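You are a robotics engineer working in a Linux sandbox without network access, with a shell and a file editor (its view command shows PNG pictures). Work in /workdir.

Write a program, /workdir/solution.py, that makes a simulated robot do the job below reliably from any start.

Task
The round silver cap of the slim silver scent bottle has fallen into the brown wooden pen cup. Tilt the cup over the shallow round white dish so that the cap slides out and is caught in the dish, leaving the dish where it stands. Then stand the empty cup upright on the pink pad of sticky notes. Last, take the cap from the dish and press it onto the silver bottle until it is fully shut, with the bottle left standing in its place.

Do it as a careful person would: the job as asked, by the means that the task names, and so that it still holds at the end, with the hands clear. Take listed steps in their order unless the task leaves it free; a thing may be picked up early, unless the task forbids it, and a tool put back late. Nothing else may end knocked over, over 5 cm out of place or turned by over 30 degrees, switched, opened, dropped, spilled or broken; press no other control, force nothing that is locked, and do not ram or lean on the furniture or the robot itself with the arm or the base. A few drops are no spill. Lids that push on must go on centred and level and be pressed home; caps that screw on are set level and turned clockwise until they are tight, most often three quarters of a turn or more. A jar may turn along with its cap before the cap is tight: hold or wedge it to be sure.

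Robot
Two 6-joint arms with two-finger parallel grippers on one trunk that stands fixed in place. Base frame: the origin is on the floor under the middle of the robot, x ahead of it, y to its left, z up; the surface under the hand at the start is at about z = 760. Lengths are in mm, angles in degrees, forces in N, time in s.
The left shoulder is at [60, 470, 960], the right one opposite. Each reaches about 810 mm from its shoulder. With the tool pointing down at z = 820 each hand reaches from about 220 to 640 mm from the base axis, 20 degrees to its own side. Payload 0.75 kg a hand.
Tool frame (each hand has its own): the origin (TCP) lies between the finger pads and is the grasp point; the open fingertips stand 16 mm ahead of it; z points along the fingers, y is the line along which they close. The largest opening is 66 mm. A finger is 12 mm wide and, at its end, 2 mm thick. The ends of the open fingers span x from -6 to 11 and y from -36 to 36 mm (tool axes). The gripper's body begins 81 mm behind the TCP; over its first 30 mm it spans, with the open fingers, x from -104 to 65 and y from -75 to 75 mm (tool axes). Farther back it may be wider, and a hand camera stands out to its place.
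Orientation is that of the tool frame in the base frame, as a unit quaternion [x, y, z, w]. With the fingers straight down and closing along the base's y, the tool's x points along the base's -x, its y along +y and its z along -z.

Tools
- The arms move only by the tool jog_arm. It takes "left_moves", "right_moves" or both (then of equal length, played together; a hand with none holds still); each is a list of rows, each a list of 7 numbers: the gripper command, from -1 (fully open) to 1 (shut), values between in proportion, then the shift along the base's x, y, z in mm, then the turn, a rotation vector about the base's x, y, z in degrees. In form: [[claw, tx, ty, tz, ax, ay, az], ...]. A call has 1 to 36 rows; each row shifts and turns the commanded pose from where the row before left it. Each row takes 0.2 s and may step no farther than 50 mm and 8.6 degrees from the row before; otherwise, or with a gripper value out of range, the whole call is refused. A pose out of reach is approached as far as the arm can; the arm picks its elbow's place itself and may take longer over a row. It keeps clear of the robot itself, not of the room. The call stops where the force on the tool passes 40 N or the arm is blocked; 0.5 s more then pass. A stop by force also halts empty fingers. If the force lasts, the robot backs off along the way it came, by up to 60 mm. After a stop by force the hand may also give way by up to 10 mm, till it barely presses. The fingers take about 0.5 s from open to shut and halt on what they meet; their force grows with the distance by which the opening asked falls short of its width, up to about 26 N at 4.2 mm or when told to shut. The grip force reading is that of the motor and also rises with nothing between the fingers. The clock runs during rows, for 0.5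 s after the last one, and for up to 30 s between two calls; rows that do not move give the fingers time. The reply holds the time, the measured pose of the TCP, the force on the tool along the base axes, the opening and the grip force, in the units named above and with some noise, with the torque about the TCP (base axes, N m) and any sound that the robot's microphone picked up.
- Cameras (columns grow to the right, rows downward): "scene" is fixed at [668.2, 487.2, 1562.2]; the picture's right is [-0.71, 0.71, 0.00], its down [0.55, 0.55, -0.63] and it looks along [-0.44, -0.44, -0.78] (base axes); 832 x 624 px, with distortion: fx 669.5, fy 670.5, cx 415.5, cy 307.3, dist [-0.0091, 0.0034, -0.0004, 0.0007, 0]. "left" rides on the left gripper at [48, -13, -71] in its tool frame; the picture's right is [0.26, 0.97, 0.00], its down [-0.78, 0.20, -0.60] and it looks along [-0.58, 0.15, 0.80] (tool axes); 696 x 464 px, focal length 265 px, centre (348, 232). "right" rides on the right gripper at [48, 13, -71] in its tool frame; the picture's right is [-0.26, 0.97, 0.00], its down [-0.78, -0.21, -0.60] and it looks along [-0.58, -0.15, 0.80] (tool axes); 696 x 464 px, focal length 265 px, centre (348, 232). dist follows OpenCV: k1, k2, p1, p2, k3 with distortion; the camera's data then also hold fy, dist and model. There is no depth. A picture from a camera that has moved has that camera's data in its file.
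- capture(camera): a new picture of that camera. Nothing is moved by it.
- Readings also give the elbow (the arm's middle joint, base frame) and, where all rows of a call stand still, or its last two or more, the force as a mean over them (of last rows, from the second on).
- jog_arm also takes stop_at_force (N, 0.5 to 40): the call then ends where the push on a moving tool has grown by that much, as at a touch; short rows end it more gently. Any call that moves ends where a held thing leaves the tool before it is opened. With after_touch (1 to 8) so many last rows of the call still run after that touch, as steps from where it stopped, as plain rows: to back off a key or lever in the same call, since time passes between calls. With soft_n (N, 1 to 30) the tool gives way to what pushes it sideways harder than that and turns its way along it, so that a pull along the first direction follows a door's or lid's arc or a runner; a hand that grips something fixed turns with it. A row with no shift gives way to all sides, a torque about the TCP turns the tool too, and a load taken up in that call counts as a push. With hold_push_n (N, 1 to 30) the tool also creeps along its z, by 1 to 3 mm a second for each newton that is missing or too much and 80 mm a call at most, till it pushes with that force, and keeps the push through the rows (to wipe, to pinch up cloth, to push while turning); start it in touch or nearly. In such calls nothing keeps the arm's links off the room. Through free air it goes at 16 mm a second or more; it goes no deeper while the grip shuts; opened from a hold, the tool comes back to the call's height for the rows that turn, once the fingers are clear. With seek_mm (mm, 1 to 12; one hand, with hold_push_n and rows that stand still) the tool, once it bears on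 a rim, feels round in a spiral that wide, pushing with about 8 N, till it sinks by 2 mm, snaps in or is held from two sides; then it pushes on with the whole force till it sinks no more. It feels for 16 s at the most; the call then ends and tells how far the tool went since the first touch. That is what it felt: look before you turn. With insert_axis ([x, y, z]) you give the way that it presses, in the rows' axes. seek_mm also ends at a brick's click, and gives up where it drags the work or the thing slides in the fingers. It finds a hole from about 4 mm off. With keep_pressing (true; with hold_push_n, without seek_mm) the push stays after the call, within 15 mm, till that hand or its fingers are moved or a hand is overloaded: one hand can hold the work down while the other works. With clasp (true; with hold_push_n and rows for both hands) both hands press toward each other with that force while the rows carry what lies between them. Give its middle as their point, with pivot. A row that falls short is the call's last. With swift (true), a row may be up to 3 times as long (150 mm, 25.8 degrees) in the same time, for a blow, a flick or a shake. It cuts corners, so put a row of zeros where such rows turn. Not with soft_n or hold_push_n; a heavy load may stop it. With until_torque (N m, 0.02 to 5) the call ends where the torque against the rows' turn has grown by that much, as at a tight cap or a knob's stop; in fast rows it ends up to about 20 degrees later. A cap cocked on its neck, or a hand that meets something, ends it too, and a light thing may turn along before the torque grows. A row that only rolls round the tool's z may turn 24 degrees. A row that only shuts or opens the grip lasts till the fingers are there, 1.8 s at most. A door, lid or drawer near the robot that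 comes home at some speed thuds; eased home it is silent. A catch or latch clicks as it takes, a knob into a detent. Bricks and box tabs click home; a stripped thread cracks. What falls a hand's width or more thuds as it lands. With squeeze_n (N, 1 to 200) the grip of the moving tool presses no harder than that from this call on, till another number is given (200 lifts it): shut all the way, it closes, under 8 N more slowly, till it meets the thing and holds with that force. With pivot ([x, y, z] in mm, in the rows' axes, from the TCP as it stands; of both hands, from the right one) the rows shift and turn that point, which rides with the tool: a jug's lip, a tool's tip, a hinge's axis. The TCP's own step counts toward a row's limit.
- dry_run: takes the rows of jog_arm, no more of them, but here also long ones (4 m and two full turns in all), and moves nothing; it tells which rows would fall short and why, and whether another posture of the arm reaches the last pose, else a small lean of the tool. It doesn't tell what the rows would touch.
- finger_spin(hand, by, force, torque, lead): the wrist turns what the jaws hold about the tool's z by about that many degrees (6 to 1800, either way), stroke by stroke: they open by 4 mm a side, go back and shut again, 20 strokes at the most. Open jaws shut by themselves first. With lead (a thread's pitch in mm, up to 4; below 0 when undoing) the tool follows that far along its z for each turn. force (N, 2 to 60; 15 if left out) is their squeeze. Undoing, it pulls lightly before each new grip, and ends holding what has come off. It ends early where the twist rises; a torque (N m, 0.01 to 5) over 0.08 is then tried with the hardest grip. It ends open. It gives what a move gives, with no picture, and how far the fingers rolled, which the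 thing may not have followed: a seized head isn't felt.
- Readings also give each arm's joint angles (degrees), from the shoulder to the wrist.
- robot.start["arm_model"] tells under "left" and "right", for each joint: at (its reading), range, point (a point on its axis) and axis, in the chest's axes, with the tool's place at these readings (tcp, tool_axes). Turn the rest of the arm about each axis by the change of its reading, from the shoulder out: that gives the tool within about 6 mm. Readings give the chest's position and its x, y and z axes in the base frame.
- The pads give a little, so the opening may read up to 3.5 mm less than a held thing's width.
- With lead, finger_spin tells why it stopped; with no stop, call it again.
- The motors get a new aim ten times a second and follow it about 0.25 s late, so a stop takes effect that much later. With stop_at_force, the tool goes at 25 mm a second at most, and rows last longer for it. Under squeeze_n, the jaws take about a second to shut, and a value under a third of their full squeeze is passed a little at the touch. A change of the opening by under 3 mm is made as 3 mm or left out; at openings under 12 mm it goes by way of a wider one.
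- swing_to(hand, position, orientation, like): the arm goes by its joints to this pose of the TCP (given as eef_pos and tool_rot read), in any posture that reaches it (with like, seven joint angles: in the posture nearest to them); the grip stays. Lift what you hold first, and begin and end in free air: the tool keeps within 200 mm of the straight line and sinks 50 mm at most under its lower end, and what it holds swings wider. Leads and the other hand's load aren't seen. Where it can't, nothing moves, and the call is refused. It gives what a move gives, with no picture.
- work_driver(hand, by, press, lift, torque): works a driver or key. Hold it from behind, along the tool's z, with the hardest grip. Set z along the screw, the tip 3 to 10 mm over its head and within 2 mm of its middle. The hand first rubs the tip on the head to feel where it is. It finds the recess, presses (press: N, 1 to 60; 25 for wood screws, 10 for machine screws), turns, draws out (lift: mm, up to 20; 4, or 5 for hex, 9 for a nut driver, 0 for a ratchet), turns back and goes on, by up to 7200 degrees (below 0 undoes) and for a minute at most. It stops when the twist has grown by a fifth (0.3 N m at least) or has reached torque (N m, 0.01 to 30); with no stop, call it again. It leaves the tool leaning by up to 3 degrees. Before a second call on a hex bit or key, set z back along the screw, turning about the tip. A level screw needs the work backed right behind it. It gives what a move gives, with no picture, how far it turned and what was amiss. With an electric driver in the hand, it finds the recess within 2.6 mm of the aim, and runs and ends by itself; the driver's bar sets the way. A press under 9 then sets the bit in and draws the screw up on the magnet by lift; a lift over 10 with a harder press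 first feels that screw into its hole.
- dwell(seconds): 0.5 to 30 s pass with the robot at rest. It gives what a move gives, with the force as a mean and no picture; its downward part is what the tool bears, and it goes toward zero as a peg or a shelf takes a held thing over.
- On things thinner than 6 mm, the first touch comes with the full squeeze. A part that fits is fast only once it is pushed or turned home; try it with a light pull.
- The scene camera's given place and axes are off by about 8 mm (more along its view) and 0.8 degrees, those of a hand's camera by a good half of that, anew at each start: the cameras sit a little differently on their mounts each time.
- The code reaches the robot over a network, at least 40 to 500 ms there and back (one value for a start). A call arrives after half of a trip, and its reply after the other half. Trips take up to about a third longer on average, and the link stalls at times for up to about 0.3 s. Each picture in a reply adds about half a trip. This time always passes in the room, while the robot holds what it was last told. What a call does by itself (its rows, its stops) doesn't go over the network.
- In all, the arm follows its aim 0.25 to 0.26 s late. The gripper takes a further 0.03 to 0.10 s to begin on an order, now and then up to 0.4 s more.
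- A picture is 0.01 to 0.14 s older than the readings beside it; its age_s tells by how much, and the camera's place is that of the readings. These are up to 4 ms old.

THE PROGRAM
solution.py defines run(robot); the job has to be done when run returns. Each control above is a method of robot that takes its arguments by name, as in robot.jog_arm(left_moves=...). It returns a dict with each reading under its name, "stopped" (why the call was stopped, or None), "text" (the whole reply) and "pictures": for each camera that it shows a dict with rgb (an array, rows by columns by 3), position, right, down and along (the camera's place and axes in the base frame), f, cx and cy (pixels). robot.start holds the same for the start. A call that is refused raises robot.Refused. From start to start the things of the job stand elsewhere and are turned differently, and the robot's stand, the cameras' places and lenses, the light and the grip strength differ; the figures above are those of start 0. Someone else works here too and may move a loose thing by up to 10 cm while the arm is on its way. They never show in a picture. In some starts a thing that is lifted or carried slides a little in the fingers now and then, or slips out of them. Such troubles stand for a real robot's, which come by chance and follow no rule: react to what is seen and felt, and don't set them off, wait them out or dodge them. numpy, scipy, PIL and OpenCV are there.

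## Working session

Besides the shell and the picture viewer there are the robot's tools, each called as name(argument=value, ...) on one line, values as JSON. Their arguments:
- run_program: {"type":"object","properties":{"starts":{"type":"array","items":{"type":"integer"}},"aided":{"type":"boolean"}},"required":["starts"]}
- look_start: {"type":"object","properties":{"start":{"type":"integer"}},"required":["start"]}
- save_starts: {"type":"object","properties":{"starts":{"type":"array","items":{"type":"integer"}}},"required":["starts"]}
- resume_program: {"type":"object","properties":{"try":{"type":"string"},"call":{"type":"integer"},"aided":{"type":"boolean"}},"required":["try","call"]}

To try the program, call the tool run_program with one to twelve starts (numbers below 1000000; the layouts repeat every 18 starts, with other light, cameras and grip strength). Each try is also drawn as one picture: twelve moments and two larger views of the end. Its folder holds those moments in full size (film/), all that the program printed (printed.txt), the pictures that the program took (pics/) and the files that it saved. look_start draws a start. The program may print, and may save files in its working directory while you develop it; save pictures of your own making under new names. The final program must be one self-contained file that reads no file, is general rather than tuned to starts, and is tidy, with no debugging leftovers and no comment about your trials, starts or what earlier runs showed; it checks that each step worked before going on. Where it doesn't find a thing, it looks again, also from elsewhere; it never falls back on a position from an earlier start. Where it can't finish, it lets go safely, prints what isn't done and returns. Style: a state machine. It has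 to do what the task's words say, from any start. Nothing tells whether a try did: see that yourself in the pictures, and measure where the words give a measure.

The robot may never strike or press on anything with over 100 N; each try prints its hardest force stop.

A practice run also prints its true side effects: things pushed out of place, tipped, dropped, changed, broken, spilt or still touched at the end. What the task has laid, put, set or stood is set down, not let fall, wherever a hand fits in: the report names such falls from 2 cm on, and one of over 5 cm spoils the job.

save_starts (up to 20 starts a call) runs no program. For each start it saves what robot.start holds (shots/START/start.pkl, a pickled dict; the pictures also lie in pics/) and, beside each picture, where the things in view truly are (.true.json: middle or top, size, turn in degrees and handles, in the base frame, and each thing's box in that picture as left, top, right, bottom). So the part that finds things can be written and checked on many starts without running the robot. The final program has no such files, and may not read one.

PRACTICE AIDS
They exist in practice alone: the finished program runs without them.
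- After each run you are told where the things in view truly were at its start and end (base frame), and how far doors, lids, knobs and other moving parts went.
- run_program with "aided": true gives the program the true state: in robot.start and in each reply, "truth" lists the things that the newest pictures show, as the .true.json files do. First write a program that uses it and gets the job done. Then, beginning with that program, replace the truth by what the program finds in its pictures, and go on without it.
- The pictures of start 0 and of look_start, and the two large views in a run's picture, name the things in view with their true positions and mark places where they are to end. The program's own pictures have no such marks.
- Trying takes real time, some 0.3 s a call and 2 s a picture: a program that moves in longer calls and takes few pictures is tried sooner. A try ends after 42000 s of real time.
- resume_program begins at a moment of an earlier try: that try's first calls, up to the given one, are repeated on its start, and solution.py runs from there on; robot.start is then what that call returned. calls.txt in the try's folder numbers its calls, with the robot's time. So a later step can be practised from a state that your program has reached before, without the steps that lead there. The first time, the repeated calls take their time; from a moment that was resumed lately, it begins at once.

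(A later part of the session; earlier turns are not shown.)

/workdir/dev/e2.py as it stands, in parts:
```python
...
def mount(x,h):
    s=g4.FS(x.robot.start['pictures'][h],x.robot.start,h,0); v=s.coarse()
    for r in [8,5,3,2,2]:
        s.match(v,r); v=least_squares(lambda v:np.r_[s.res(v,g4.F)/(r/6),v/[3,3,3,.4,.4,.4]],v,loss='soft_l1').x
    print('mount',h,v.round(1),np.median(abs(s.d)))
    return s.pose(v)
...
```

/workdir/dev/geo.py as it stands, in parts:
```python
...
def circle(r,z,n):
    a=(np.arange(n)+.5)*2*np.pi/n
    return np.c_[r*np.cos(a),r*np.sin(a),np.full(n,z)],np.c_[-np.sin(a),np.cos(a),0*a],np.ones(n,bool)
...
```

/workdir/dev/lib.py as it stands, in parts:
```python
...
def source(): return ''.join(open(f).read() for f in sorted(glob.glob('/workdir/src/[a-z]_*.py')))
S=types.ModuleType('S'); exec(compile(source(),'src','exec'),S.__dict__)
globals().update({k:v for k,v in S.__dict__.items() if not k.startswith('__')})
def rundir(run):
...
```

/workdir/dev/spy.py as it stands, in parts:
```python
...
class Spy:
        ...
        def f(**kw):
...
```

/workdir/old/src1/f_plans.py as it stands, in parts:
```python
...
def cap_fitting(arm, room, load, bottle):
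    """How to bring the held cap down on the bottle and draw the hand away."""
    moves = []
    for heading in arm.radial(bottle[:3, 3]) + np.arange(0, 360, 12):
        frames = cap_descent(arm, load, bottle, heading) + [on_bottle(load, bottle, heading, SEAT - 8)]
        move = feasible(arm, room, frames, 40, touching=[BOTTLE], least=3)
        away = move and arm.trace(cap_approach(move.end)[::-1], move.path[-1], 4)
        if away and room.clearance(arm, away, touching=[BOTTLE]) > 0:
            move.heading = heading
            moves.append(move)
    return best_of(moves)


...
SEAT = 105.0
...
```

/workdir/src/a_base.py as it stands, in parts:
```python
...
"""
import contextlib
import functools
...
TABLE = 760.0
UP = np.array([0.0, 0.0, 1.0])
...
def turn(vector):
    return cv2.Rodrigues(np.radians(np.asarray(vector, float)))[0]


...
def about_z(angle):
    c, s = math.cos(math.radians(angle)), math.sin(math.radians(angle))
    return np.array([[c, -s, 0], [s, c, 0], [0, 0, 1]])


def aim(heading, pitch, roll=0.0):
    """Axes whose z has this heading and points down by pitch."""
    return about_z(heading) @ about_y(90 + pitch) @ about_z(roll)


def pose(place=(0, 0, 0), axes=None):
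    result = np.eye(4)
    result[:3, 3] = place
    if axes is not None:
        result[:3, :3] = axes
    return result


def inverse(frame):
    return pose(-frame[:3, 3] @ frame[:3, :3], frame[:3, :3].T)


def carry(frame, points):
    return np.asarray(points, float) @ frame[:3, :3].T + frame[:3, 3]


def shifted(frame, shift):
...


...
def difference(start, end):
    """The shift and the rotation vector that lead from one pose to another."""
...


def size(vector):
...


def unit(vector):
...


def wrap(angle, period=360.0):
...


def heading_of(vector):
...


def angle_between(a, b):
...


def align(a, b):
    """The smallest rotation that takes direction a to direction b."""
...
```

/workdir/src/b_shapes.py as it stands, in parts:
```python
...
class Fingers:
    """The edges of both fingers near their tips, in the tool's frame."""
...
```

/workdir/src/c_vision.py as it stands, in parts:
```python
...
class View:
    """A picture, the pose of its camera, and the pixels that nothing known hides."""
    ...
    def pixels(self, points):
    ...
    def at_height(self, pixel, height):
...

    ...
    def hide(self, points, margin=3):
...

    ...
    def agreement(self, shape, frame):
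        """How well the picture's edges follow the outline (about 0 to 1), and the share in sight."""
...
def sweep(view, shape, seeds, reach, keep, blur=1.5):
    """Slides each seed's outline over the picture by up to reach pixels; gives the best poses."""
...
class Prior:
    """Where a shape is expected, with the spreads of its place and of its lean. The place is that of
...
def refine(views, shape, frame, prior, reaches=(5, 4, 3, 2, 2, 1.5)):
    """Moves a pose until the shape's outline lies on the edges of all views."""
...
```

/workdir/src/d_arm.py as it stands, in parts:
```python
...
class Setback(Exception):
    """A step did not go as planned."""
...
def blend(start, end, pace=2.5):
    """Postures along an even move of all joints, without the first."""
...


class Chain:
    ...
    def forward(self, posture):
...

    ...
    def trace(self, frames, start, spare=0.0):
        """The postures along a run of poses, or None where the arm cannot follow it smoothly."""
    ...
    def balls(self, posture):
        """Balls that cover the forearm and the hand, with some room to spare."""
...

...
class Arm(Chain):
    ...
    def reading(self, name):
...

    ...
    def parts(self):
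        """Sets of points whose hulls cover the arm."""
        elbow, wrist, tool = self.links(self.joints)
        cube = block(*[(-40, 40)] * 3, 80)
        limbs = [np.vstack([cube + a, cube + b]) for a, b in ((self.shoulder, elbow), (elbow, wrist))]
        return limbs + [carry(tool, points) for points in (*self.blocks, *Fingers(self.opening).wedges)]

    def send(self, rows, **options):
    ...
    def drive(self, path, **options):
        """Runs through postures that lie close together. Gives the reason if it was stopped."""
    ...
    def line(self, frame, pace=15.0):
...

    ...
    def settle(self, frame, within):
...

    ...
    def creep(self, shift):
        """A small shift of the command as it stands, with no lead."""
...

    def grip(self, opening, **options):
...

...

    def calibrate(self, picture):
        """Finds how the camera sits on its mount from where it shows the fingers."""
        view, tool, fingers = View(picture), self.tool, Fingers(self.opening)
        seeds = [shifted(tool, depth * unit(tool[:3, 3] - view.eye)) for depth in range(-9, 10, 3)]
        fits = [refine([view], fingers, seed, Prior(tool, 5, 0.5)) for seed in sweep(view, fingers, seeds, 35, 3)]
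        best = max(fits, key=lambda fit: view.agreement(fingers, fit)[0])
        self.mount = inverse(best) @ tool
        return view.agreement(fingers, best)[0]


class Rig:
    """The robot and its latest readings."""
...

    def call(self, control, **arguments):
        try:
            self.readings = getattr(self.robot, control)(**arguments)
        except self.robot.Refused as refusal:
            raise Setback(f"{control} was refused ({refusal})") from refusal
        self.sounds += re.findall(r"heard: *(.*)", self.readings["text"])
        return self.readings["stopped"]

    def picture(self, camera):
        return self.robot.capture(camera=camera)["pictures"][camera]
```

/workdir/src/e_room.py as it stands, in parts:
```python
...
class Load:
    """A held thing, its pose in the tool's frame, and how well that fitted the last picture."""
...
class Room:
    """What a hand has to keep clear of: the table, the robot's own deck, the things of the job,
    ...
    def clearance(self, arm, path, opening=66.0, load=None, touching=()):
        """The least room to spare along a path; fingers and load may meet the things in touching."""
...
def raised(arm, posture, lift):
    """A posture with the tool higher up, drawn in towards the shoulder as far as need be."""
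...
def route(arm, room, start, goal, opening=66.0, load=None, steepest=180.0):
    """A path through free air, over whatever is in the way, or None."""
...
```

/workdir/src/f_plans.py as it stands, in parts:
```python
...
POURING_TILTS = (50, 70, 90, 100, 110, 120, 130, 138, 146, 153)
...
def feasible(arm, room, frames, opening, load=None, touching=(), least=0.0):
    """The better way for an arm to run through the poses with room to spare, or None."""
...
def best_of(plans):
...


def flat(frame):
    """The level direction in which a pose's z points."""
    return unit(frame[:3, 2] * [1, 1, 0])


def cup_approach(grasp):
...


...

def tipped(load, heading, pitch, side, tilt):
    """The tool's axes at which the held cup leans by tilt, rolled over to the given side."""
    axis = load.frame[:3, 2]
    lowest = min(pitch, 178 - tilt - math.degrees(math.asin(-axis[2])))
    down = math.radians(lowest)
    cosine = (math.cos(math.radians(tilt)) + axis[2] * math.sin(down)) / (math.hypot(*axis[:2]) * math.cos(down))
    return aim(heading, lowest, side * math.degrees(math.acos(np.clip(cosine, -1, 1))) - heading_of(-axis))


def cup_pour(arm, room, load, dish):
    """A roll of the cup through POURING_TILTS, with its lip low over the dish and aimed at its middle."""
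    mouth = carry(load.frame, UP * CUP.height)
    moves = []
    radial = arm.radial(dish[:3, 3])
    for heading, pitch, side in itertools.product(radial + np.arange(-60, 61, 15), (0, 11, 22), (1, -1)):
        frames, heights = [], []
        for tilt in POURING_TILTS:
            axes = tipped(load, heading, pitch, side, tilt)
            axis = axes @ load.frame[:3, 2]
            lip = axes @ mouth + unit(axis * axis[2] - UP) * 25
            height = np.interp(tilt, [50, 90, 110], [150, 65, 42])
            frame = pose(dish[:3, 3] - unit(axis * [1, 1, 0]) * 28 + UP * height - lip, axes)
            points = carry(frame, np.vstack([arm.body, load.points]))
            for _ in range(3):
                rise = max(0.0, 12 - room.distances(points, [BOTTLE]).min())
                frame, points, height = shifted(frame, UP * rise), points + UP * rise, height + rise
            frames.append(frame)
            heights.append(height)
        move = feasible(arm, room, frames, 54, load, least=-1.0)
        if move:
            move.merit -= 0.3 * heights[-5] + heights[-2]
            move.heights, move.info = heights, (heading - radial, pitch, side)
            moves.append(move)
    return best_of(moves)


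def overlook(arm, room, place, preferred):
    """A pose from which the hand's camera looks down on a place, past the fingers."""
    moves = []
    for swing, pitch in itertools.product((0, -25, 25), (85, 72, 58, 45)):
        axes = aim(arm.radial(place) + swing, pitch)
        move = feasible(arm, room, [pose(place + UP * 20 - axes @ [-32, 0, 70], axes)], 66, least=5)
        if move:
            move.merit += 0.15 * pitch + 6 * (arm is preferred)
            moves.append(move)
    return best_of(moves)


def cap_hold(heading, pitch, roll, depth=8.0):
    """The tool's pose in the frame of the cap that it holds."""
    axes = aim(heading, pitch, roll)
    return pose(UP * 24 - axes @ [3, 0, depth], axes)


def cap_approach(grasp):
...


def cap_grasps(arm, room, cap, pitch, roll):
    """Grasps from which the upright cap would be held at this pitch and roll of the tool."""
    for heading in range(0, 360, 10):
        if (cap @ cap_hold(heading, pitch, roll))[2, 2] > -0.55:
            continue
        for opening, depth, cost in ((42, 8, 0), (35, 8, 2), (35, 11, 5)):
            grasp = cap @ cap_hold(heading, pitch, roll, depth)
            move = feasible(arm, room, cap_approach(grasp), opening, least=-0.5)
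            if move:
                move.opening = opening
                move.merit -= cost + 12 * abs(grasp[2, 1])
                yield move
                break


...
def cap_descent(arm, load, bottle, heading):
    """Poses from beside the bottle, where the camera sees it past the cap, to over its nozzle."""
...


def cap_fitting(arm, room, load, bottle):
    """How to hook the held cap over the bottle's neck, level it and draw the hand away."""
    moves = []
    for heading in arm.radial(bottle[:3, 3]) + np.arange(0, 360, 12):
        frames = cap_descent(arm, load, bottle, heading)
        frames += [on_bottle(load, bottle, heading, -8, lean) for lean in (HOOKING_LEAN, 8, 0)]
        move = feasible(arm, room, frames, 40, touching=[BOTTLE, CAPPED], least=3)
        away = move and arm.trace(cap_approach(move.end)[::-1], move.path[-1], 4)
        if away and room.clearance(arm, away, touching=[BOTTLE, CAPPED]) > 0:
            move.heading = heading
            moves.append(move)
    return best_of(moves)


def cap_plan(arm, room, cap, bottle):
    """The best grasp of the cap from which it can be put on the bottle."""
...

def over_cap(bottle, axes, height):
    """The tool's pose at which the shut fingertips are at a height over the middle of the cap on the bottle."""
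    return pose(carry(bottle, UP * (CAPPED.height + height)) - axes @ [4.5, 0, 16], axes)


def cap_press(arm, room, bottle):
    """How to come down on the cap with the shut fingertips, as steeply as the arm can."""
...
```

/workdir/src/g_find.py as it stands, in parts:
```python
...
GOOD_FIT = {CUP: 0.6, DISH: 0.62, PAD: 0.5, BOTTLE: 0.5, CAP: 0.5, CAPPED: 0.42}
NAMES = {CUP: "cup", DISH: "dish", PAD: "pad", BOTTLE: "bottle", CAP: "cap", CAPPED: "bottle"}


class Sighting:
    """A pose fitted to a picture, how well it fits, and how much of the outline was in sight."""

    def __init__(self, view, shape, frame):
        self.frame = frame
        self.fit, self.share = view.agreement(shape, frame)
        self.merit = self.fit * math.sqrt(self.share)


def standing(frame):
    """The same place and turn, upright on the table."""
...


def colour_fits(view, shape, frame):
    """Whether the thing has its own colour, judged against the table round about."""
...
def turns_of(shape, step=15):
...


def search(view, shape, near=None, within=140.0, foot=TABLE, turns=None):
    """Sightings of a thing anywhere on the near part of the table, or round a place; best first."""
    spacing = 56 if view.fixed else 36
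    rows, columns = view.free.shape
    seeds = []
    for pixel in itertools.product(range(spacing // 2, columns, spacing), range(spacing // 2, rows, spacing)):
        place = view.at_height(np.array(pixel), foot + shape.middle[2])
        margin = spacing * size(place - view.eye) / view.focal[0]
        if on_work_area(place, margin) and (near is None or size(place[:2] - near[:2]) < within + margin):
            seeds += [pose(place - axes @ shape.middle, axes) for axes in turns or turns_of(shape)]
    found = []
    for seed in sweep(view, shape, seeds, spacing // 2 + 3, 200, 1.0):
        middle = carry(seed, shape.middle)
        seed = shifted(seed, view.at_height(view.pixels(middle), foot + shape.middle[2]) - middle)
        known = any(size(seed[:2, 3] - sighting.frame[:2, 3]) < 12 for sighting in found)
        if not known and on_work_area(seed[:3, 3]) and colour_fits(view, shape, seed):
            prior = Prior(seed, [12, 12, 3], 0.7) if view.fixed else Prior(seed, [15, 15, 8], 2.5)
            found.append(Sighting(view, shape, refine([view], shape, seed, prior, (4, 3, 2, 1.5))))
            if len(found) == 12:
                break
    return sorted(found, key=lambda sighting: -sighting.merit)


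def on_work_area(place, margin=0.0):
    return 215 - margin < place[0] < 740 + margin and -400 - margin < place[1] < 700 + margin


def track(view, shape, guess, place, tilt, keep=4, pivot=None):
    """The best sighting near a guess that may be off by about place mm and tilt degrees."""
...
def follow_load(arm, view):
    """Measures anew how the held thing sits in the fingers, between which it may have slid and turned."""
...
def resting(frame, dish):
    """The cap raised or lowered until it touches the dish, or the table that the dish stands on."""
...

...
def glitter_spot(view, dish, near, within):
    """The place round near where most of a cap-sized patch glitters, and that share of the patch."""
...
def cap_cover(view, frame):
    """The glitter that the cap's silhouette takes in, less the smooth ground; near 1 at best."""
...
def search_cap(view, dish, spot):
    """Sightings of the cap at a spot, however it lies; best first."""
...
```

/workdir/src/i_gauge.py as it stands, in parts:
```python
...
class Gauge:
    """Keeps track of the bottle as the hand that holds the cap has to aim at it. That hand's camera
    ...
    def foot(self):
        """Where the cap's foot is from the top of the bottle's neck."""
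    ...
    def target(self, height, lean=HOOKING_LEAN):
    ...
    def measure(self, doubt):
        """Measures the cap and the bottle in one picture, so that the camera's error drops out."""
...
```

View /workdir/tmp/m.png

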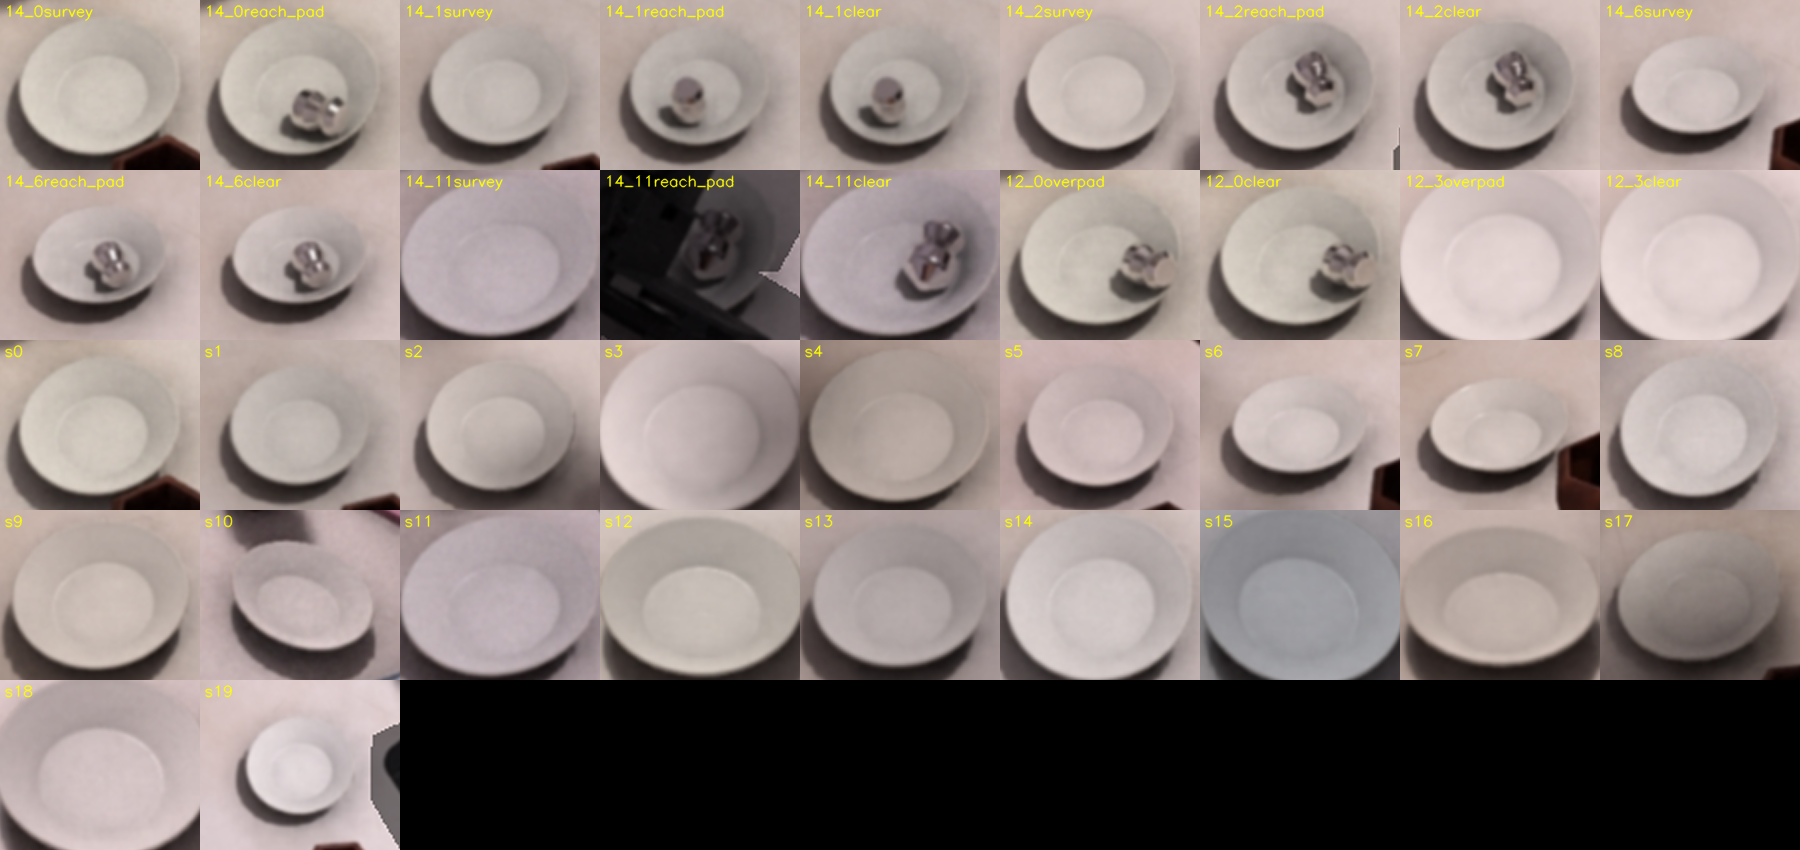

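```bash
cd /workdir && cat > src/h_table.py <<'E'
# ---------------------------------------------------------------- what stands where

class Layout:
    """The places of the things that are not in a hand. The scene camera sees them all with much
    the same error, which is learnt whenever a hand camera measures one of them from close by."""
    CUP_LYING = [aim(heading, -5.7) for heading in range(0, 360, 15)]

    def __init__(self, rig):
        self.rig = rig
        self.places = {}
        self.error = np.zeros(3)

    def __getitem__(self, shape):
        if shape not in self.places:
            raise Setback(f"the {NAMES[shape]} has not been found")
        return self.places[shape]

    def room(self, arm, without=None):
        other = self.rig.other(arm)
        return Room({shape: frame for shape, frame in self.places.items() if shape is not without},
                    other.balls(other.joints))

    def measured(self, shape, frame):
        """Takes in a close measurement of a thing that has not moved."""
        shift = (frame[:3, 3] - self.places[shape][:3, 3]) * [1, 1, 0]
        self.error += shift
        self.places = {each: shifted(place, shift) for each, place in self.places.items()}

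    def scene(self):
        """A picture of the scene camera with the arms, and what they hold, masked out."""
        view = View(self.rig.picture("scene"))
        view.camera = shifted(view.camera, self.error)
        for arm in self.rig.arms:
            for part in arm.parts():
                view.hide(part, 8)
        return view

    def find(self, view, shape, near=None):
        """Looks for a thing and notes its place. Gives whether it was found beyond doubt."""
        sightings = search(view, shape, near)
        note("find", NAMES[shape], *sightings[:2])
        if sightings and sightings[0].merit > GOOD_FIT[shape]:
            self.places[shape] = standing(sightings[0].frame)
            return True
        if shape is CUP:
            sightings = search(view, CUP, near, 29.0, self.CUP_LYING)
            if sightings and sightings[0].merit > GOOD_FIT[CUP] - 0.1:
                self.places[CUP] = sightings[0].frame
                return True
        return False

    def recheck(self, view):
        """Follows things that were moved, and gives them."""
        moved = []
        for shape, before in list(self.places.items()):
            if view.agreement(shape, before)[1] < 0.5:
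                continue
            seen = track(view, shape, before, 5, 0.7, keep=2)
            if seen.fit > GOOD_FIT[shape] - 0.1 and size(seen.frame[:2, 3] - before[:2, 3]) < 14:
                continue
            if self.find(view, shape, before[:3, 3]) and size(self.places[shape][:2, 3] - before[:2, 3]) > 10:
                moved.append(shape)
        note("moved", [NAMES[shape] for shape in moved])
        return moved

    def strays(self, view, before):
        """Places that glitter now and did not before, away from the known things; likeliest first."""
        for shape, frame in self.places.items():
            view.hide(carry(frame, shape.hull), 3)
        gain = cv2.GaussianBlur((view.glitter - before.glitter) * view.free * before.free, (0, 0), 5)
        places = []
        while len(places) < 3:
            _, height, _, spot = cv2.minMaxLoc(gain)
            if height < 0.35:
                break
            cv2.circle(gain, spot, 30, 0.0, -1)
            place = view.at_height(np.array(spot), TABLE + 13)
            if on_work_area(place):
                places.append(place)
                note("stray", place, height)
        return places


E
python3 - <<'E'
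p='/workdir/src/d_arm.py'; s=open(p).read()
s=s.replace('''        """Sets of points whose hulls cover the arm."""''','''        """Sets of points whose hulls cover the arm and what it holds."""''')
s=s.replace('''        return limbs + [carry(tool, points) for points in (*self.blocks, *Fingers(self.opening).wedges)]
''','''        hand = [*self.blocks, *Fingers(self.opening).wedges, *([self.load.points] if self.load else [])]
        return limbs + [carry(tool, points) for points in hand]
''')
s=s.replace('''    def call(self, control''','''    def other(self, arm):
        return self.arms[arm is self.arms[0]]

    def call(self, control''')
s=s.replace('''    def calibrate(self, picture):
        """Finds how the camera sits on its mount from where it shows the fingers."""
        view, tool, fingers = View(picture), self.tool, Fingers(self.opening)
''','''    def calibrate(self):
        """Finds how the camera sits on its mount from where it shows the fingers."""
        view, tool, fingers = View(self.rig.picture(self.name)), self.tool, Fingers(self.opening)
''').replace('''        return view.agreement(fingers, best)[0]
''','''        note("mount", view.agreement(fingers, best)[0], self.mount[:3, 3])
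''')
open(p,'w').write(s)

p='/workdir/src/g_find.py'; s=open(p).read()
old=s[s.index('def search(view'):s.index('def on_work_area')]
new='''def search(view, shape, near=None, middle_height=None, turns=None):
    """Sightings of a thing anywhere on the near part of the table, or round a place; best first."""
    level = TABLE + (middle_height or shape.middle[2])
    spacing = 56 if view.fixed else 36
    rows, columns = view.free.shape
    seeds = []
    for pixel in itertools.product(range(spacing // 2, columns, spacing), range(spacing // 2, rows, spacing)):
        place = view.at_height(np.array(pixel), level)
        margin = spacing * min(size(place - view.eye), 1200 if view.fixed else 400) / view.focal[0]
        if on_work_area(place, margin) and (near is None or size(place[:2] - near[:2]) < 140 + margin):
            seeds += [pose(place - axes @ shape.middle, axes) for axes in turns or turns_of(shape)]
    found = []
    for seed in sweep(view, shape, seeds, spacing // 2 + 3, 200, 1.0):
        middle = carry(seed, shape.middle)
        seed = shifted(seed, view.at_height(view.pixels(middle), level) - middle)
        known = any(size(seed[:2, 3] - sighting.frame[:2, 3]) < 12 for sighting in found)
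        if not known and on_work_area(seed[:3, 3]) and colour_fits(view, shape, seed):
            prior = Prior(seed, [12, 12, 3], 0.7) if view.fixed and not turns else Prior(seed, [15, 15, 8], 2.5)
            found.append(Sighting(view, shape, refine([view], shape, seed, prior, (4, 3, 2, 1.5))))
            if len(found) == 12:
                break
    return sorted(found, key=lambda sighting: -sighting.merit)


'''
s=s.replace(old,new)
s=s.replace('''

class Sighting:''','''
CAP_GLITTER = 0.66


class Sighting:''',1).replace('CAPPED: "bottle"}\n\nCAP_G','CAPPED: "bottle"}\nCAP_G')
s=s.rstrip('\n')+'\n\n\n'
open(p,'w').write(s)

p='/workdir/src/f_plans.py'; s=open(p).read()
old=s[s.index('def flat(frame)'):s.index('def tipped(')]
new='''def cup_approach(grasp, axis=UP):
    inward = unit(grasp[:3, 2] - axis * (grasp[:3, 2] @ axis))
    return [shifted(grasp, axis * rise - inward * back) for back, rise in ((75, 14), (50, 6), (25, 2), (0, 0))]


def cup_grasps(arm, room, cup):
    """Grasps from the side, low down where the cup is slim, with the fingers on two of its corners."""
    for side, skew, (pitch, height) in itertools.product(range(6), (0, -5, 5), ((36, 30), (33, 34), (40, 32))):
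        axes = aim(60 * side + skew, pitch)
        grasp = cup @ pose(UP * height - axes @ [3, 0, 4], axes)
        if grasp[2, 2] > -0.5:
            continue
        move = feasible(arm, room, cup_approach(grasp, cup[:3, 2]), 66, touching=[CUP])
        if move and arm.trace([shifted(grasp, UP * 20)], move.path[-1], 6):
            move.merit -= 0.5 * abs(skew) + 0.2 * abs(pitch - 35)
            yield move


def stood(load, foot, heading, lean):
    """The tool's pose, of the given heading, at which the held cup stands on a foot, leaning away from the hand."""
    axes = align(load.frame[:3, 2], foot[:3, 2])
    axes = turn(foot[:3, 2] * wrap(heading - heading_of(axes[:, 2]))) @ axes
    axes = turn(about_z(heading)[:, 1] * lean) @ axes
    return pose(foot[:3, 3] + UP * 0.3 * abs(lean) - axes @ load.frame[:3, 3], axes)


def pad_top(pad):
    return shifted(pad, pad[:3, 2] * PAD.height)


def cup_stand(arm, room, load, foot):
    """How to set the held cup down and draw the hand away. If it has turned in the fingers so far
    that the hand would meet the table, it is set down with a small lean, from which it rights itself."""
    for lean in (0, 5, 10, 15):
        moves = []
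        for heading in arm.radial(foot[:3, 3]) + np.arange(-75, 76, 15):
            down = stood(load, foot, heading, lean)
            frames = [shifted(down, UP * rise) for rise in (30, 15, 1)]
            move = feasible(arm, room, frames, 54, load, touching=[PAD], least=-1.0)
            away = move and arm.trace(cup_approach(down)[::-1], move.path[-1], 6)
            if away and room.clearance(arm, away) > -2 and min(abs(step[4]) for step in away) > arm.STRAIGHT_WRIST:
                move.heading, move.lean = heading, lean
                moves.append(move)
        if moves:
            return best_of(moves)
    return None


'''
s=s.replace(old,new)
s=s.replace("            move.heights, move.info = heights, (heading - radial, pitch, side)\n","")
s=s.replace('''def cap_hold(''','''def lookout(arm, room, place):
    """A pose, higher than any of the things, from which the hand's camera sees the table round a place."""
    radial = arm.radial(place)
    frames = (pose(place + about_z(radial) @ [-back, 0, 200], aim(radial, 80)) for back in (170, 220, 270))
    return next(filter(None, (feasible(arm, room, [frame], 66, least=5) for frame in frames)), None)


def cap_hold(''',1)
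s=s.replace('def cap_grasps(arm, room, cap, pitch, roll):','def cap_grasps(arm, room, cap, pitch, roll, least=-0.5):').replace('opening, least=-0.5)\n','opening, least=least)\n')
s=s.replace('''    """How to hook the held cap over the bottle's neck, level it and draw the hand away."""
    moves = []
''','''    """How to hook the held cap over the bottle's neck, level it and draw the hand away."""
    if load.frame[0, 2] > -0.35 or load.frame[2, 2] > 0.25:
        return None
    moves = []
''').replace('touching=[BOTTLE, CAPPED], least=3)\n        away','touching=[BOTTLE], least=3)\n        away').replace('away, touching=[BOTTLE, CAPPED]','away, touching=[BOTTLE]').replace('0, touching=[BOTTLE, CAPPED], least=3','0, touching=[CAPPED], least=3')
s=s.replace('''def over_cap(''','''def laid(load, dish, heading, dip):
    """The steepest pose of the tool at which the held cap lies in the middle of the dish, along a heading."""
    axis = aim(heading, dip)[:, 2]
    axes = max((turn(axis * spin) @ align(load.frame[:3, 2], axis) for spin in range(0, 360, 4)),
               key=lambda axes: -axes[2, 2]) @ load.frame[:3, :3]
    return resting(pose(dish[:3, 3] - axes @ CAP.middle, axes), dish) @ inverse(load.frame)


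def cap_laying(arm, room, load, dish):
    """How to lay the held cap down in the dish with its top away from the arm, which is the handiest way."""
    moves = []
    for swing, dip in itertools.product(range(-120, 121, 30), (0, 15, 30, -15, -30)):
        heading = arm.radial(dish[:3, 3]) + swing
        down = laid(load, dish, heading, dip)
        move = feasible(arm, room, [shifted(down, UP * rise) for rise in (45, 20, 1)], 36, least=-0.5)
        if move and arm.trace(cap_approach(down)[::-1], move.path[-1], 4):
            move.heading, move.dip = heading, dip
            move.merit -= 0.1 * abs(swing) + 0.2 * abs(dip)
            moves.append(move)
    return best_of(moves)


def cap_turning(arm, room, cap, dish, least):
    """The best grasp of a cap that lies awkwardly, from which it can be laid down better."""
    plans = []
    for pitch, roll in itertools.product((0, 25, -25, 50, -45, -60), (0, 180)):
        grasp = best_of(cap_grasps(arm, room, cap, pitch, roll, least))
        laying = grasp and cap_laying(arm, room, Load(CAP, inverse(grasp.end) @ cap), dish)
        if laying:
            grasp.merit += laying.merit
            plans.append(grasp)
    return best_of(plans)


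def watch_post(arm, room, bottle, across):
    """A pose from which the free hand's camera sees the bottle, looking across the given heading."""
    moves = []
    for swing, pitch, distance in itertools.product(range(-45, 46, 15), (40, 48, 56), (165, 195, 235)):
        axes = aim(arm.radial(bottle[:3, 3]) + swing, pitch)
        sight = axes @ unit(np.array([-0.5, -0.15 * arm.sign, 0.85]))
        frame = pose(carry(bottle, UP * NECK) - sight * distance - axes @ [48, 13 * arm.sign, -71], axes)
        apart = abs(wrap(heading_of(sight) - across))
        move = 50 < apart < 135 and feasible(arm, room, [frame], 66, least=5)
        if move:
            move.merit -= 0.2 * distance + 0.2 * abs(apart - 95) + 0.5 * pitch
            moves.append(move)
    return best_of(moves)


def over_cap(''',1)
open(p,'w').write(s)
E
cat > src/j_job.py <<'E'


# ---------------------------------------------------------------- the job

PARKED = np.array([0.0, -35.0, 120.0, 0.0, 80.0, 0.0])
POURED = "tilting the cap out of the cup into the dish"
STOOD = "standing the cup on the pad"
SHUT = "pressing the cap home on the bottle"


class Job:
    """The state machine. Each state is a method that checks its own result and gives the next state.
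    A state that raises Setback is followed by recover, which goes on from what is not yet done."""
    MOST_SETBACKS, MOST_VISITS = 14, 9
    AIM_SHIFTS = ((-0.4, 0), (-0.4, 0), (-2, 0), (1.2, 0), (-0.4, 1), (-0.4, -1), (-3.5, 0), (2.5, 0))

    def __init__(self, robot):
        self.rig = Rig(robot)
        self.layout = Layout(self.rig)
        self.arm = self.rig.arms[0]
        self.done, self.cap_is_out = set(), False
        self.plan = self.gauge = self.cap = self.cup_home = self.first_view = None
        self.aim_shifts = itertools.cycle(self.AIM_SHIFTS)
        self.visits = collections.Counter()

    def run(self):
        state = self.begin
        while state:
            name = state.__name__
            self.visits[name] += 1
            note("state", name)
            try:
                if self.visits[name] > (self.MOST_SETBACKS if name in ("recover", "survey") else self.MOST_VISITS):
                    print(f"Giving up: {name} has been tried too often.")
                    break
                state = state()
            except Setback as setback:
                print(f"Setback in {name}: {setback}.")
                state = self.recover
        self.let_go()
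        for step in (POURED, STOOD, SHUT):
            print("Done:" if step in self.done else "Not done:", step)

    # -- moving about

    def room(self):
        return self.layout.room(self.arm)

    def travel(self, goal, steepest=180.0, arm=None):
        arm = arm or self.arm
        path = route(arm, self.layout.room(arm), arm.joints, goal, max(arm.opening, 20), arm.load, steepest)
        if path is None:
            raise Setback(f"the {arm.name} arm has no free way")
        arm.run(path)

    def park(self, arm):
        if np.abs(arm.joints - PARKED).max() > 7:
            self.travel(PARKED, 75, arm)

    def set_off(self, plan, otherwise, steepest=180.0):
        """Takes up a plan and goes to where it begins, with the other arm out of the way."""
        if not plan:
            raise Setback(otherwise)
        note("plan", plan)
        self.plan, self.arm = plan, plan.arm
        self.park(self.rig.other(plan.arm))
        self.travel(plan.path[0], steepest)

    def either_arm(self, planner):
        """The better of the two arms' plans; the arm that is out already has a small advantage."""
        plans = [planner(arm, Room(self.layout.places)) for arm in self.rig.arms]
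        return max(filter(None, plans), key=lambda plan: plan.merit + 4 * (plan.arm is self.arm), default=None)

    def anything_moved(self):
        return bool(self.layout.recheck(self.layout.scene()))

    def pick_up(self, shape, held, lift):
        arm = self.arm
        arm.grip(0)
        if not 1.2 * shape.radius < arm.opening < 2.4 * shape.radius:
            raise Setback(f"the fingers missed the {NAMES[shape]}")
        arm.load = Load(shape, held)
        self.layout.places.pop(shape, None)
        arm.move(shifted(arm.tool, UP * lift), 8)
        follow_load(arm, arm.look())

    def set_down(self, support, place, target, opening):
        """Lowers the load and lets go of it. target gives the tool's pose for a place of the support."""
        arm = self.arm
        for rise, doubt in ((20, 10), (8, 5), (3, 3), (-2, 3)):
            view = arm.look()
            follow_load(arm, view)
            if support:
                view.hide(carry(arm.tool, arm.load.points), 4)
                seen = track(view, support, place, doubt, 2)
                note(NAMES[support], seen)
                if seen.fit > GOOD_FIT[support] and seen.share > 0.15:
                    place = seen.frame
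                elif rise == 20 and seen.share > 0.3:
                    raise Setback(f"the {NAMES[support]} is not where it was")
            arm.move(shifted(target(place), UP * rise), 5, within=2 if rise > 0 else None)
        thing, arm.load = arm.held, None
        arm.grip(opening)
        return thing, place

    # -- looking round

    def begin(self):
        for arm in self.rig.arms:
            arm.calibrate()
            arm.run(blend(arm.joints, PARKED, 4))
        return self.survey

    def survey(self):
        layout = self.layout
        view = layout.scene()
        self.first_view = self.first_view or view
        layout.recheck(view)
        wanted = [CUP, DISH, PAD, CAPPED if CAPPED in layout.places else BOTTLE]
        missing = [shape for shape in wanted if shape not in layout.places
                   and not (self.arm.load and self.arm.load.shape is shape) and not layout.find(view, shape)]
        for y in (-80, 140, 360) if not self.arm.load else ():
            look = missing and self.either_arm(lambda arm, room: lookout(arm, room, np.array([470.0, y, TABLE])))
            if look:
                self.set_off(look, "")
                view = self.arm.look()
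                missing = [shape for shape in missing if not layout.find(view, shape)]
        return self.next_step()

    def next_step(self):
        load = self.arm.load
        if load and load.shape is CUP:
            return self.reach_pad if self.cap_is_out else self.reach_dish
        if load:
            return self.reach_bottle
        if not self.cap_is_out or STOOD not in self.done:
            return self.reach_cup
        if SHUT in self.done:
            return self.finish
        return self.reach_top if CAPPED in self.layout.places else self.find_cap

    # -- the cup

    def reach_cup(self):
        layout = self.layout

        def planner(arm, room):
            rest = Room({shape: frame for shape, frame in layout.places.items() if shape is not CUP})
            grasp = best_of(cup_grasps(arm, room, layout[CUP]))
            load = grasp and Load(CUP, inverse(grasp.end) @ layout[CUP])
            pour = grasp and cup_pour(arm, rest, load, layout[DISH])
            stand = pour and cup_stand(arm, rest, load, pad_top(layout[PAD]))
            if stand:
                grasp.merit += pour.merit + stand.merit
            return stand and grasp

        self.set_off(self.either_arm(planner), "no arm can take the cup, tilt it and set it down")
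        self.arm.grip(66)
        return self.reach_cup if self.anything_moved() else self.take_cup

    def take_cup(self):
        arm, cup = self.arm, self.layout[CUP]
        held = inverse(self.plan.end) @ cup
        for step, doubt in ((1, 12), (2, 4), (3, 3), (3, 2)):
            seen = track(arm.look(), CUP, cup, doubt, 2.5)
            note("cup", seen, difference(cup, seen.frame))
            if seen.fit < GOOD_FIT[CUP]:
                del self.layout.places[CUP]
                raise Setback("the cup is not where it was")
            cup = seen.frame
            arm.move(cup_approach(cup @ inverse(held), cup[:3, 2])[step], 8, within=2)
        self.layout.measured(CUP, cup)
        self.cup_home = cup if cup[2, 2] > 0.9 else standing(cup)
        self.done.discard(STOOD)
        self.pick_up(CUP, held, 20)
        return self.next_step()

    def reach_dish(self):
        arm = self.arm
        plan = cup_pour(arm, self.room(), arm.load, self.layout[DISH])
        if not plan:
            return self.put_cup_back
        self.set_off(plan, "", 75)
        planned = arm.held
        follow_load(arm, arm.look())
        slid = size(carry(arm.held, UP * CUP.height) - carry(planned, UP * CUP.height)) > 6
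        return self.reach_dish if slid or self.anything_moved() else self.pour

    def pour(self):
        arm, path = self.arm, self.plan.path
        for tilt, posture in zip(POURING_TILTS[1:], path[1:]):
            arm.run(blend(arm.joints, posture, 2 if tilt <= 90 else 0.35))
            if tilt == 90:
                arm.settle(arm.forward(posture), 3)
            note("tilt", tilt)
        back = [raised(arm, posture, 25) for posture in path[::-1]]
        arm.run([step for a, b in zip([arm.joints, *back], back) for step in blend(a, b)])
        follow_load(arm, arm.look())
        return self.check_dish

    def check_dish(self):
        layout = self.layout
        plan = cup_stand(self.arm, self.room(), self.arm.load, pad_top(layout[PAD]))
        for posture in [plan.path[0], PARKED] if plan else [PARKED]:
            self.travel(posture)
            view = layout.scene()
            if view.agreement(DISH, layout[DISH])[1] > 0.9:
                break
        layout.recheck(view)
        dish = track(view, DISH, layout[DISH], 5, 0.7).frame
        glitter = glitter_spot(view, dish, dish[:3, 3], 36)[1]
        note("glitter", glitter)
        if glitter > CAP_GLITTER:
            self.done.add(POURED)
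        self.cap_is_out = POURED in self.done or self.visits["pour"] >= 3
        return self.next_step()

    def reach_pad(self):
        plan = cup_stand(self.arm, self.room(), self.arm.load, pad_top(self.layout[PAD]))
        self.set_off(plan, "the cup cannot be set on the pad")
        return self.reach_pad if self.anything_moved() else self.stand_cup

    def stand_cup(self):
        arm, plan, layout = self.arm, self.plan, self.layout
        cup, pad = self.set_down(PAD, layout[PAD], lambda pad: stood(arm.load, pad_top(pad), plan.heading, plan.lean), 66)
        arm.move(cup_approach(arm.tool)[0], 8)
        seen = track(arm.look(), CUP, pose(cup[:3, 3], align(cup[:3, 2], pad[:3, 2]) @ cup[:3, :3]), 5, 3)
        place = carry(inverse(pad_top(pad)), seen.frame[:3, 3])
        note("stood", seen, place, angle_between(seen.frame[:3, 2], pad[:3, 2]))
        if seen.fit < GOOD_FIT[CUP]:
            raise Setback("the cup is not seen on the pad")
        layout.places[CUP] = pose(carry(pad_top(layout[PAD]), place * [1, 1, 0]), standing(seen.frame)[:3, :3])
        if np.abs(place[:2]).max() < 14 and angle_between(seen.frame[:3, 2], pad[:3, 2]) < 7:
            self.done.add(STOOD)
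        return self.next_step()

    def put_cup_back(self):
        arm = self.arm
        self.set_off(cup_stand(arm, self.room(), arm.load, self.cup_home), "the cup cannot be put back")
        cup, _ = self.set_down(None, self.cup_home,
                               lambda foot: stood(arm.load, foot, self.plan.heading, self.plan.lean), 66)
        arm.move(cup_approach(arm.tool)[0], 8)
        self.layout.places[CUP] = standing(cup)
        return self.next_step()

    # -- the cap

    def look_for_cap(self, place):
        """Looks down on a place. Gives whether the cap lies there, and notes how."""
        layout = self.layout
        look = self.either_arm(lambda arm, room: overlook(arm, room, place))
        if not look:
            return False
        self.set_off(look, "")
        view, dish = self.arm.look(), layout[DISH]
        if size(place[:2] - dish[:2, 3]) < 10:
            seen = track(view, DISH, dish, 10, 2)
            note("dish", seen)
            if seen.fit < GOOD_FIT[DISH]:
                raise Setback("the dish is not where it was")
            dish = pose(seen.frame[:3, 3], align(UP, seen.frame[:3, 2]))
            layout.measured(DISH, dish)
            place = dish[:3, 3]
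        spot, glitter = glitter_spot(view, dish, place, 42)
        seen = glitter > CAP_GLITTER and search_cap(view, dish, spot)[0]
        note("cap", glitter, seen)
        if not seen or seen.merit < 1.0:
            return False
        level = pose(layout[DISH][:3, 3])
        self.cap = resting(level @ inverse(dish) @ seen.frame, level)
        return True

    def find_cap(self):
        if self.look_for_cap(self.layout[DISH][:3, 3]):
            self.done.add(POURED)
            return self.reach_cap
        return self.search_table

    def search_table(self):
        self.park(self.arm)
        if any(self.look_for_cap(place) for place in self.layout.strays(self.layout.scene(), self.first_view)):
            return self.reach_cap
        if POURED in self.done:
            raise Setback("the cap is nowhere to be seen")
        self.cap_is_out = False
        return self.next_step()

    def reach_cap(self):
        layout = self.layout
        plan = self.either_arm(lambda arm, room: cap_plan(arm, room, self.cap, layout[BOTTLE]))
        for least in (-0.5, -3.0, -6.0):
            plan = plan or self.either_arm(lambda arm, room: cap_turning(arm, room, self.cap, layout[DISH], least))
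        self.set_off(plan, "no hand can take the cap as it lies")
        self.arm.grip(plan.opening)
        return self.take_cap

    def take_cap(self):
        arm, cap = self.arm, self.cap
        held = inverse(self.plan.end) @ cap
        for step, doubt in ((1, 10), (2, 3), (3, 2), (4, 2)):
            view = arm.look()
            seen = track(view, CAP, cap, doubt, 3)
            note("cap", seen, cap_cover(view, seen.frame))
            if seen.fit + cap_cover(view, seen.frame) < 0.9:
                raise Setback("the cap is not where it was")
            cap = pose(seen.frame[:3, 3], align(cap[:3, 2], seen.frame[:3, 2]) @ cap[:3, :3])
            arm.move(cap_approach(cap @ inverse(held))[step], 6, within=1.5 if step > 1 else 3)
        self.pick_up(CAP, held, 35)
        return self.reach_bottle if POURED in self.done else self.lay_cap

    def lay_cap(self):
        arm, dish = self.arm, self.layout[DISH]
        self.set_off(cap_laying(arm, self.room(), arm.load, dish), "the cap cannot be laid in the dish")
        self.set_down(DISH, dish, lambda dish: laid(arm.load, dish, self.plan.heading, self.plan.dip), 36)
        arm.move(cap_approach(arm.tool)[0], 8)
        return self.find_cap

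    # -- the bottle

    def reach_bottle(self):
        arm, bottle = self.arm, self.layout[BOTTLE]
        plan = cap_fitting(arm, Room(self.layout.places), arm.load, bottle)
        if not plan:
            return self.lay_cap
        self.set_off(plan, "")
        self.gauge = Gauge(arm, bottle, plan.heading)
        self.gauge.measure(18)
        return self.post_watcher

    def post_watcher(self):
        arm, watcher, bottle = self.arm, self.rig.other(self.arm), self.layout[BOTTLE]
        room = Room(self.layout.places, [ball for posture in self.plan.path[::2] for ball in arm.balls(posture)])
        post = watch_post(watcher, room, bottle, self.plan.heading + 8 * arm.sign)
        note("plan", post)
        if post:
            with contextlib.suppress(Setback):
                self.travel(post.path[0], arm=watcher)
                watcher.grip(66)
                self.gauge.post(watcher)
        return self.bring_cap_over

    def bring_cap_over(self):
        arm, gauge = self.arm, self.gauge
        for step, doubt in ((1, 5), (2, 3)):
            arm.move(cap_descent(arm, arm.load, gauge.bottle, gauge.heading)[step], 8, within=4)
            gauge.measure(doubt)
        return self.hook_cap

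    def hook_cap(self):
        """Comes down in small steps, and stops before a rim that lands on the neck bears on it."""
        arm, gauge = self.arm, self.gauge
        shift = about_z(gauge.heading) @ [*next(self.aim_shifts), 0]
        for height in (28, 18):
            arm.move(shifted(gauge.target(height), shift), 6)
        looks, behind = [13, 8], 0.0
        for _ in range(40):
            if looks and gauge.foot[2] < looks[0]:
                looks = [height for height in looks if height < gauge.foot[2]]
                gauge.measure(2)
            height = gauge.foot[2]
            if height < -5.5 or behind > 4.5:
                break
            here, below = (gauge.target(each)[:3, 3] + shift for each in (height, height - 1.5))
            note("trail", about_z(-gauge.heading)[:2] @ (arm.tool[:3, 3] - here), height, behind)
            arm.creep(below - here + (0.4 if height > 3 else 0.2) * (here - arm.tool[:3, 3]))
            behind = max(0.0, 0.9 * behind + 1.5 + gauge.foot[2] - height) * (height < 8)
        follow_load(arm, arm.look())
        note("hooked", gauge.foot, shift)
        if gauge.foot[2] < -3:
            return self.level_cap
        arm.move(shifted(arm.tool, arm.held[:3, 2] * 20), 5)
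        gauge.measure(3)
        return self.hook_cap if arm.trace([gauge.target(28), gauge.target(-8, 0)], arm.joints) else self.reach_bottle

    def level_cap(self):
        arm, gauge = self.arm, self.gauge
        gauge.watcher = None
        for height, lean in ((-6, 11), (-7, 5), (-8, 0)):
            arm.move(gauge.target(height, lean), 4)
            gauge.measure(2)
        if gauge.foot[2] > -4 or size(gauge.foot[:2]) > 6:
            raise Setback("the cap did not go over the neck")
        arm.load = None
        self.layout.places[CAPPED] = self.layout.places.pop(BOTTLE)
        arm.grip(45)
        arm.move(cap_approach(arm.tool)[0], 8)
        self.park(self.rig.other(arm))
        return self.reach_top

    def reach_top(self):
        self.set_off(self.either_arm(lambda arm, room: cap_press(arm, room, self.layout[CAPPED])),
                     "no hand can press on the cap")
        self.arm.grip(0)
        return self.press_cap

    def press_cap(self):
        """Presses with the fingertips until the cap is heard to snap, and keeps them from pushing sideways."""
        arm, bottle, axes = self.arm, self.layout[CAPPED], self.plan.end[:3, :3]
        for height, doubt in ((22, 12), (12, 4), (6, 2)):
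            view = arm.look()
            seen = track(view, CAPPED, bottle, doubt, 2, keep=8, pivot=UP * CAPPED.height)
            note("capped", seen, view.agreement(CAP, seen.frame @ pose(UP * SEAT)), cap_cover(view, seen.frame @ pose(UP * SEAT)))
            if seen.fit < GOOD_FIT[CAPPED]:
                raise Setback("the cap is not seen on the bottle")
            bottle = seen.frame
            arm.move(over_cap(bottle, axes, height), 5, within=2)
        touch = over_cap(bottle, axes, 0)[:3, 3]
        for _ in range(50):
            arm.creep((touch - arm.tool[:3, 3]) * [0.5, 0.5, 0] - UP * 2)
            note("push", arm.tool[:3, 3] - touch, arm.reading("force"))
            if self.rig.heard("snap") or arm.reading("force")[2] > 34 or arm.tool[2, 3] < touch[2] - 12:
                break
        for _ in range(30):
            arm.creep((touch - arm.tool[:3, 3]) * [0.5, 0.5, 0] + UP * 4)
            note("lift", arm.tool[:3, 3] - touch, arm.reading("force"))
            if arm.tool[2, 3] > touch[2] + 4:
                break
        arm.move(over_cap(bottle, axes, 40), 8)
        if not self.rig.heard("snap"):
            raise Setback("the cap did not snap home")
        self.done.add(SHUT)
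        return self.finish

    def finish(self):
        layout = self.layout
        for arm in self.rig.arms:
            self.park(arm)
        layout.recheck(layout.scene())
        if size(layout[CUP][:2, 3] - layout[PAD][:2, 3]) > 25:
            self.done.discard(STOOD)
            return self.next_step()
        return None

    # -- when something goes wrong

    def back_off(self, arm):
        """Frees a hand from whatever it is at."""
        if arm.load and arm.opening < arm.load.shape.radius:
            arm.load = None
        if arm.tool[2, 3] > TABLE + 200:
            return
        if arm.load:
            away = arm.held[:3, 2] if arm.held[2, 2] > 0.8 else UP
            arm.move(shifted(arm.tool, away * 30), 8)
        else:
            arm.grip(min(66, arm.opening + 14))
            arm.move(shifted(arm.tool, UP * 10 - arm.tool[:3, 2] * 60), 8)

    def recover(self):
        for arm in (self.arm, self.rig.other(self.arm)):
            with contextlib.suppress(Setback):
                self.back_off(arm)
        for arm in (self.rig.other(self.arm), self.arm):
            with contextlib.suppress(Setback):
                self.park(arm)
        return self.survey

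    def let_go(self):
        """Puts down whatever is still held, and takes both hands out of the way."""
        arm = self.arm
        if arm.load:
            with contextlib.suppress(Setback):
                (self.put_cup_back if arm.load.shape is CUP else self.lay_cap)()
        if arm.load:
            with contextlib.suppress(Setback):
                drop = carry(arm.tool, arm.load.points)[:, 2].min() - TABLE + 10
                arm.drive(arm.line(shifted(arm.tool, -UP * drop), 5), stop_at_force=8)
            arm.load = None
            arm.grip(66)
        self.recover()


def run(robot):
    Job(robot).run()
E
python3 - <<'E'
p='/workdir/src/d_arm.py'; s=open(p).read()
s=s.replace('''    def picture(self, camera):''','''    def heard(self, sound):
        return any(sound in each for each in self.sounds)

    def picture(self, camera):''')
open(p,'w').write(s)
p='/workdir/src/a_base.py'; s=open(p).read(); s=s.replace('import contextlib','import collections\nimport contextlib'); open(p,'w').write(s)
p='/workdir/src/f_plans.py'; s=open(p).read(); s=s.replace('def overlook(arm, room, place, preferred):','def overlook(arm, room, place):').replace(' + 6 * (arm is preferred)',''); open(p,'w').write(s)
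p='/workdir/src/h_table.py'; s=open(p).read()
s=s.replace('''    def room(self, arm, without=None):
        other = self.rig.other(arm)
        return Room({shape: frame for shape, frame in self.places.items() if shape is not without},
                    other.balls(other.joints))
''','''    def room(self, arm):
        other = self.rig.other(arm)
        return Room(self.places, other.balls(other.joints))
''')
open(p,'w').write(s)
p='/workdir/dev/lib.py'; s=open(p).read()
s=s.replace("exec(compile(source(),'src','exec'),S.__dict__)\n","exec(compile(source(),'src','exec'),S.__dict__); S.note=lambda *a:None\n")
open(p,'w').write(s)
E
cat > dev/h.py <<'E'
"""Harness: runs the Job with logging; truth is only printed, never used."""
import sys; sys.path.insert(0,'/workdir/dev')
from lib import *
import traceback
N=dict(cup='wooden pen cup',dish='trinket dish',pad='sticky notes',bottle='silver scent bottle',cap='silver bottle cap')
SHOW=dict(cup='cup',load='*',pad='pad cup',stood='cup pad',moved='cup dish pad bottle cap',cap='cap',dish='dish',tilt='cup cap dish',glitter='cap dish',bottle='rel',cross='rel',hooked='rel',capped='rel',push='rel',lift='rel')
def fmt(w):
    if isinstance(w,S.Sighting): return f'<{w.fit:.2f}/{w.share:.2f} {w.frame[:3,3].round(1)} h{heading_of(w.frame[:3,2]):.0f} t{angle_between(w.frame[:3,2],UP):.0f}>'
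    if isinstance(w,S.Move): return f"{w.arm.name} {w.path[-1].round()} spare {w.spare:.0f} pitch {90-angle_between(w.end[:3,2],-UP):.0f} "+' '.join(f'{k}={getattr(w,k):.0f}' for k in('heading','lean','dip','opening') if hasattr(w,k))
    if isinstance(w,tuple): return ' '.join(map(fmt,w))
    if isinstance(w,(float,np.floating)): return f'{w:.2f}'
    if isinstance(w,np.ndarray): return str(w.round(1))
    return str(w)
def start(robot,Job=None,first=None,peek=True):
    so=sys.stdout; dbg=open('dbg.txt','w',buffering=1); spy=Spy(robot); job=(Job or S.Job)(spy); trail=[]; aided='truth' in robot.start; k=[0]
    def tell(keys):
        T=spy.truth; out=[]
        for key in keys.split():
            if key=='*': key=S.NAMES[job.arm.load.shape]
            if key=='rel' and N['cap'] in T and N['bottle'] in T: c,b=T[N['cap']],T[N['bottle']]; out.append(f"{np.array(c['centre'])-b['centre']+[0,0,40]} t{c['tilt']} b{b['tilt']}")
            elif N.get(key) in T: out.append(f"{key} {T[N[key]]['centre']} t{T[N[key]].get('tilt')}")
        return ' '.join(out)
    def note(what,*w):
        if what=='state': spy.tag=w[0]; print('--',w[0],spy.calls,job.rig.readings['time'],file=dbg); return
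        if what=='trail': trail.append('%.1f,%.1f,%.1f(%.0f)'%(*w[0],w[1],w[2])); return
        if what=='hooked': print('   ',*trail[-12:],file=dbg); trail.clear()
        if aided and peek:
            if what=='tilt' and w[0] in(90,130,153): job.rig.picture('scene')
            elif what=='tilt': return
            if what in('push','lift'):
                k[0]+=1
                if k[0]%4==0: job.arm.look()
        print(spy.calls,what,*map(fmt,w),'|',tell(SHOW.get(what,'')),file=dbg)
    class Tee:
        def write(s,t):
            dbg.write(t)
            if 'Done' in t or t.startswith(('Setback','Giving','Not')): so.write(t+' ')
        def flush(s): pass
    S.note=note; sys.stdout=Tee()
    if first: job.begin=types.MethodType(first,job)
    try: job.run()
    except Exception: traceback.print_exc(file=dbg); print(traceback.format_exc()[-300:],file=so)
    finally: sys.stdout=so
def run(robot): start(robot)
E
printf "import sys; sys.path.insert(0,'/workdir/dev')\nfrom h import run\n" > solution.py; cd dev && python3 -c "import h" && python3 -m pyflakes ../src/j_job.py 2>/dev/null | head -3
```

```text
(no output)
```

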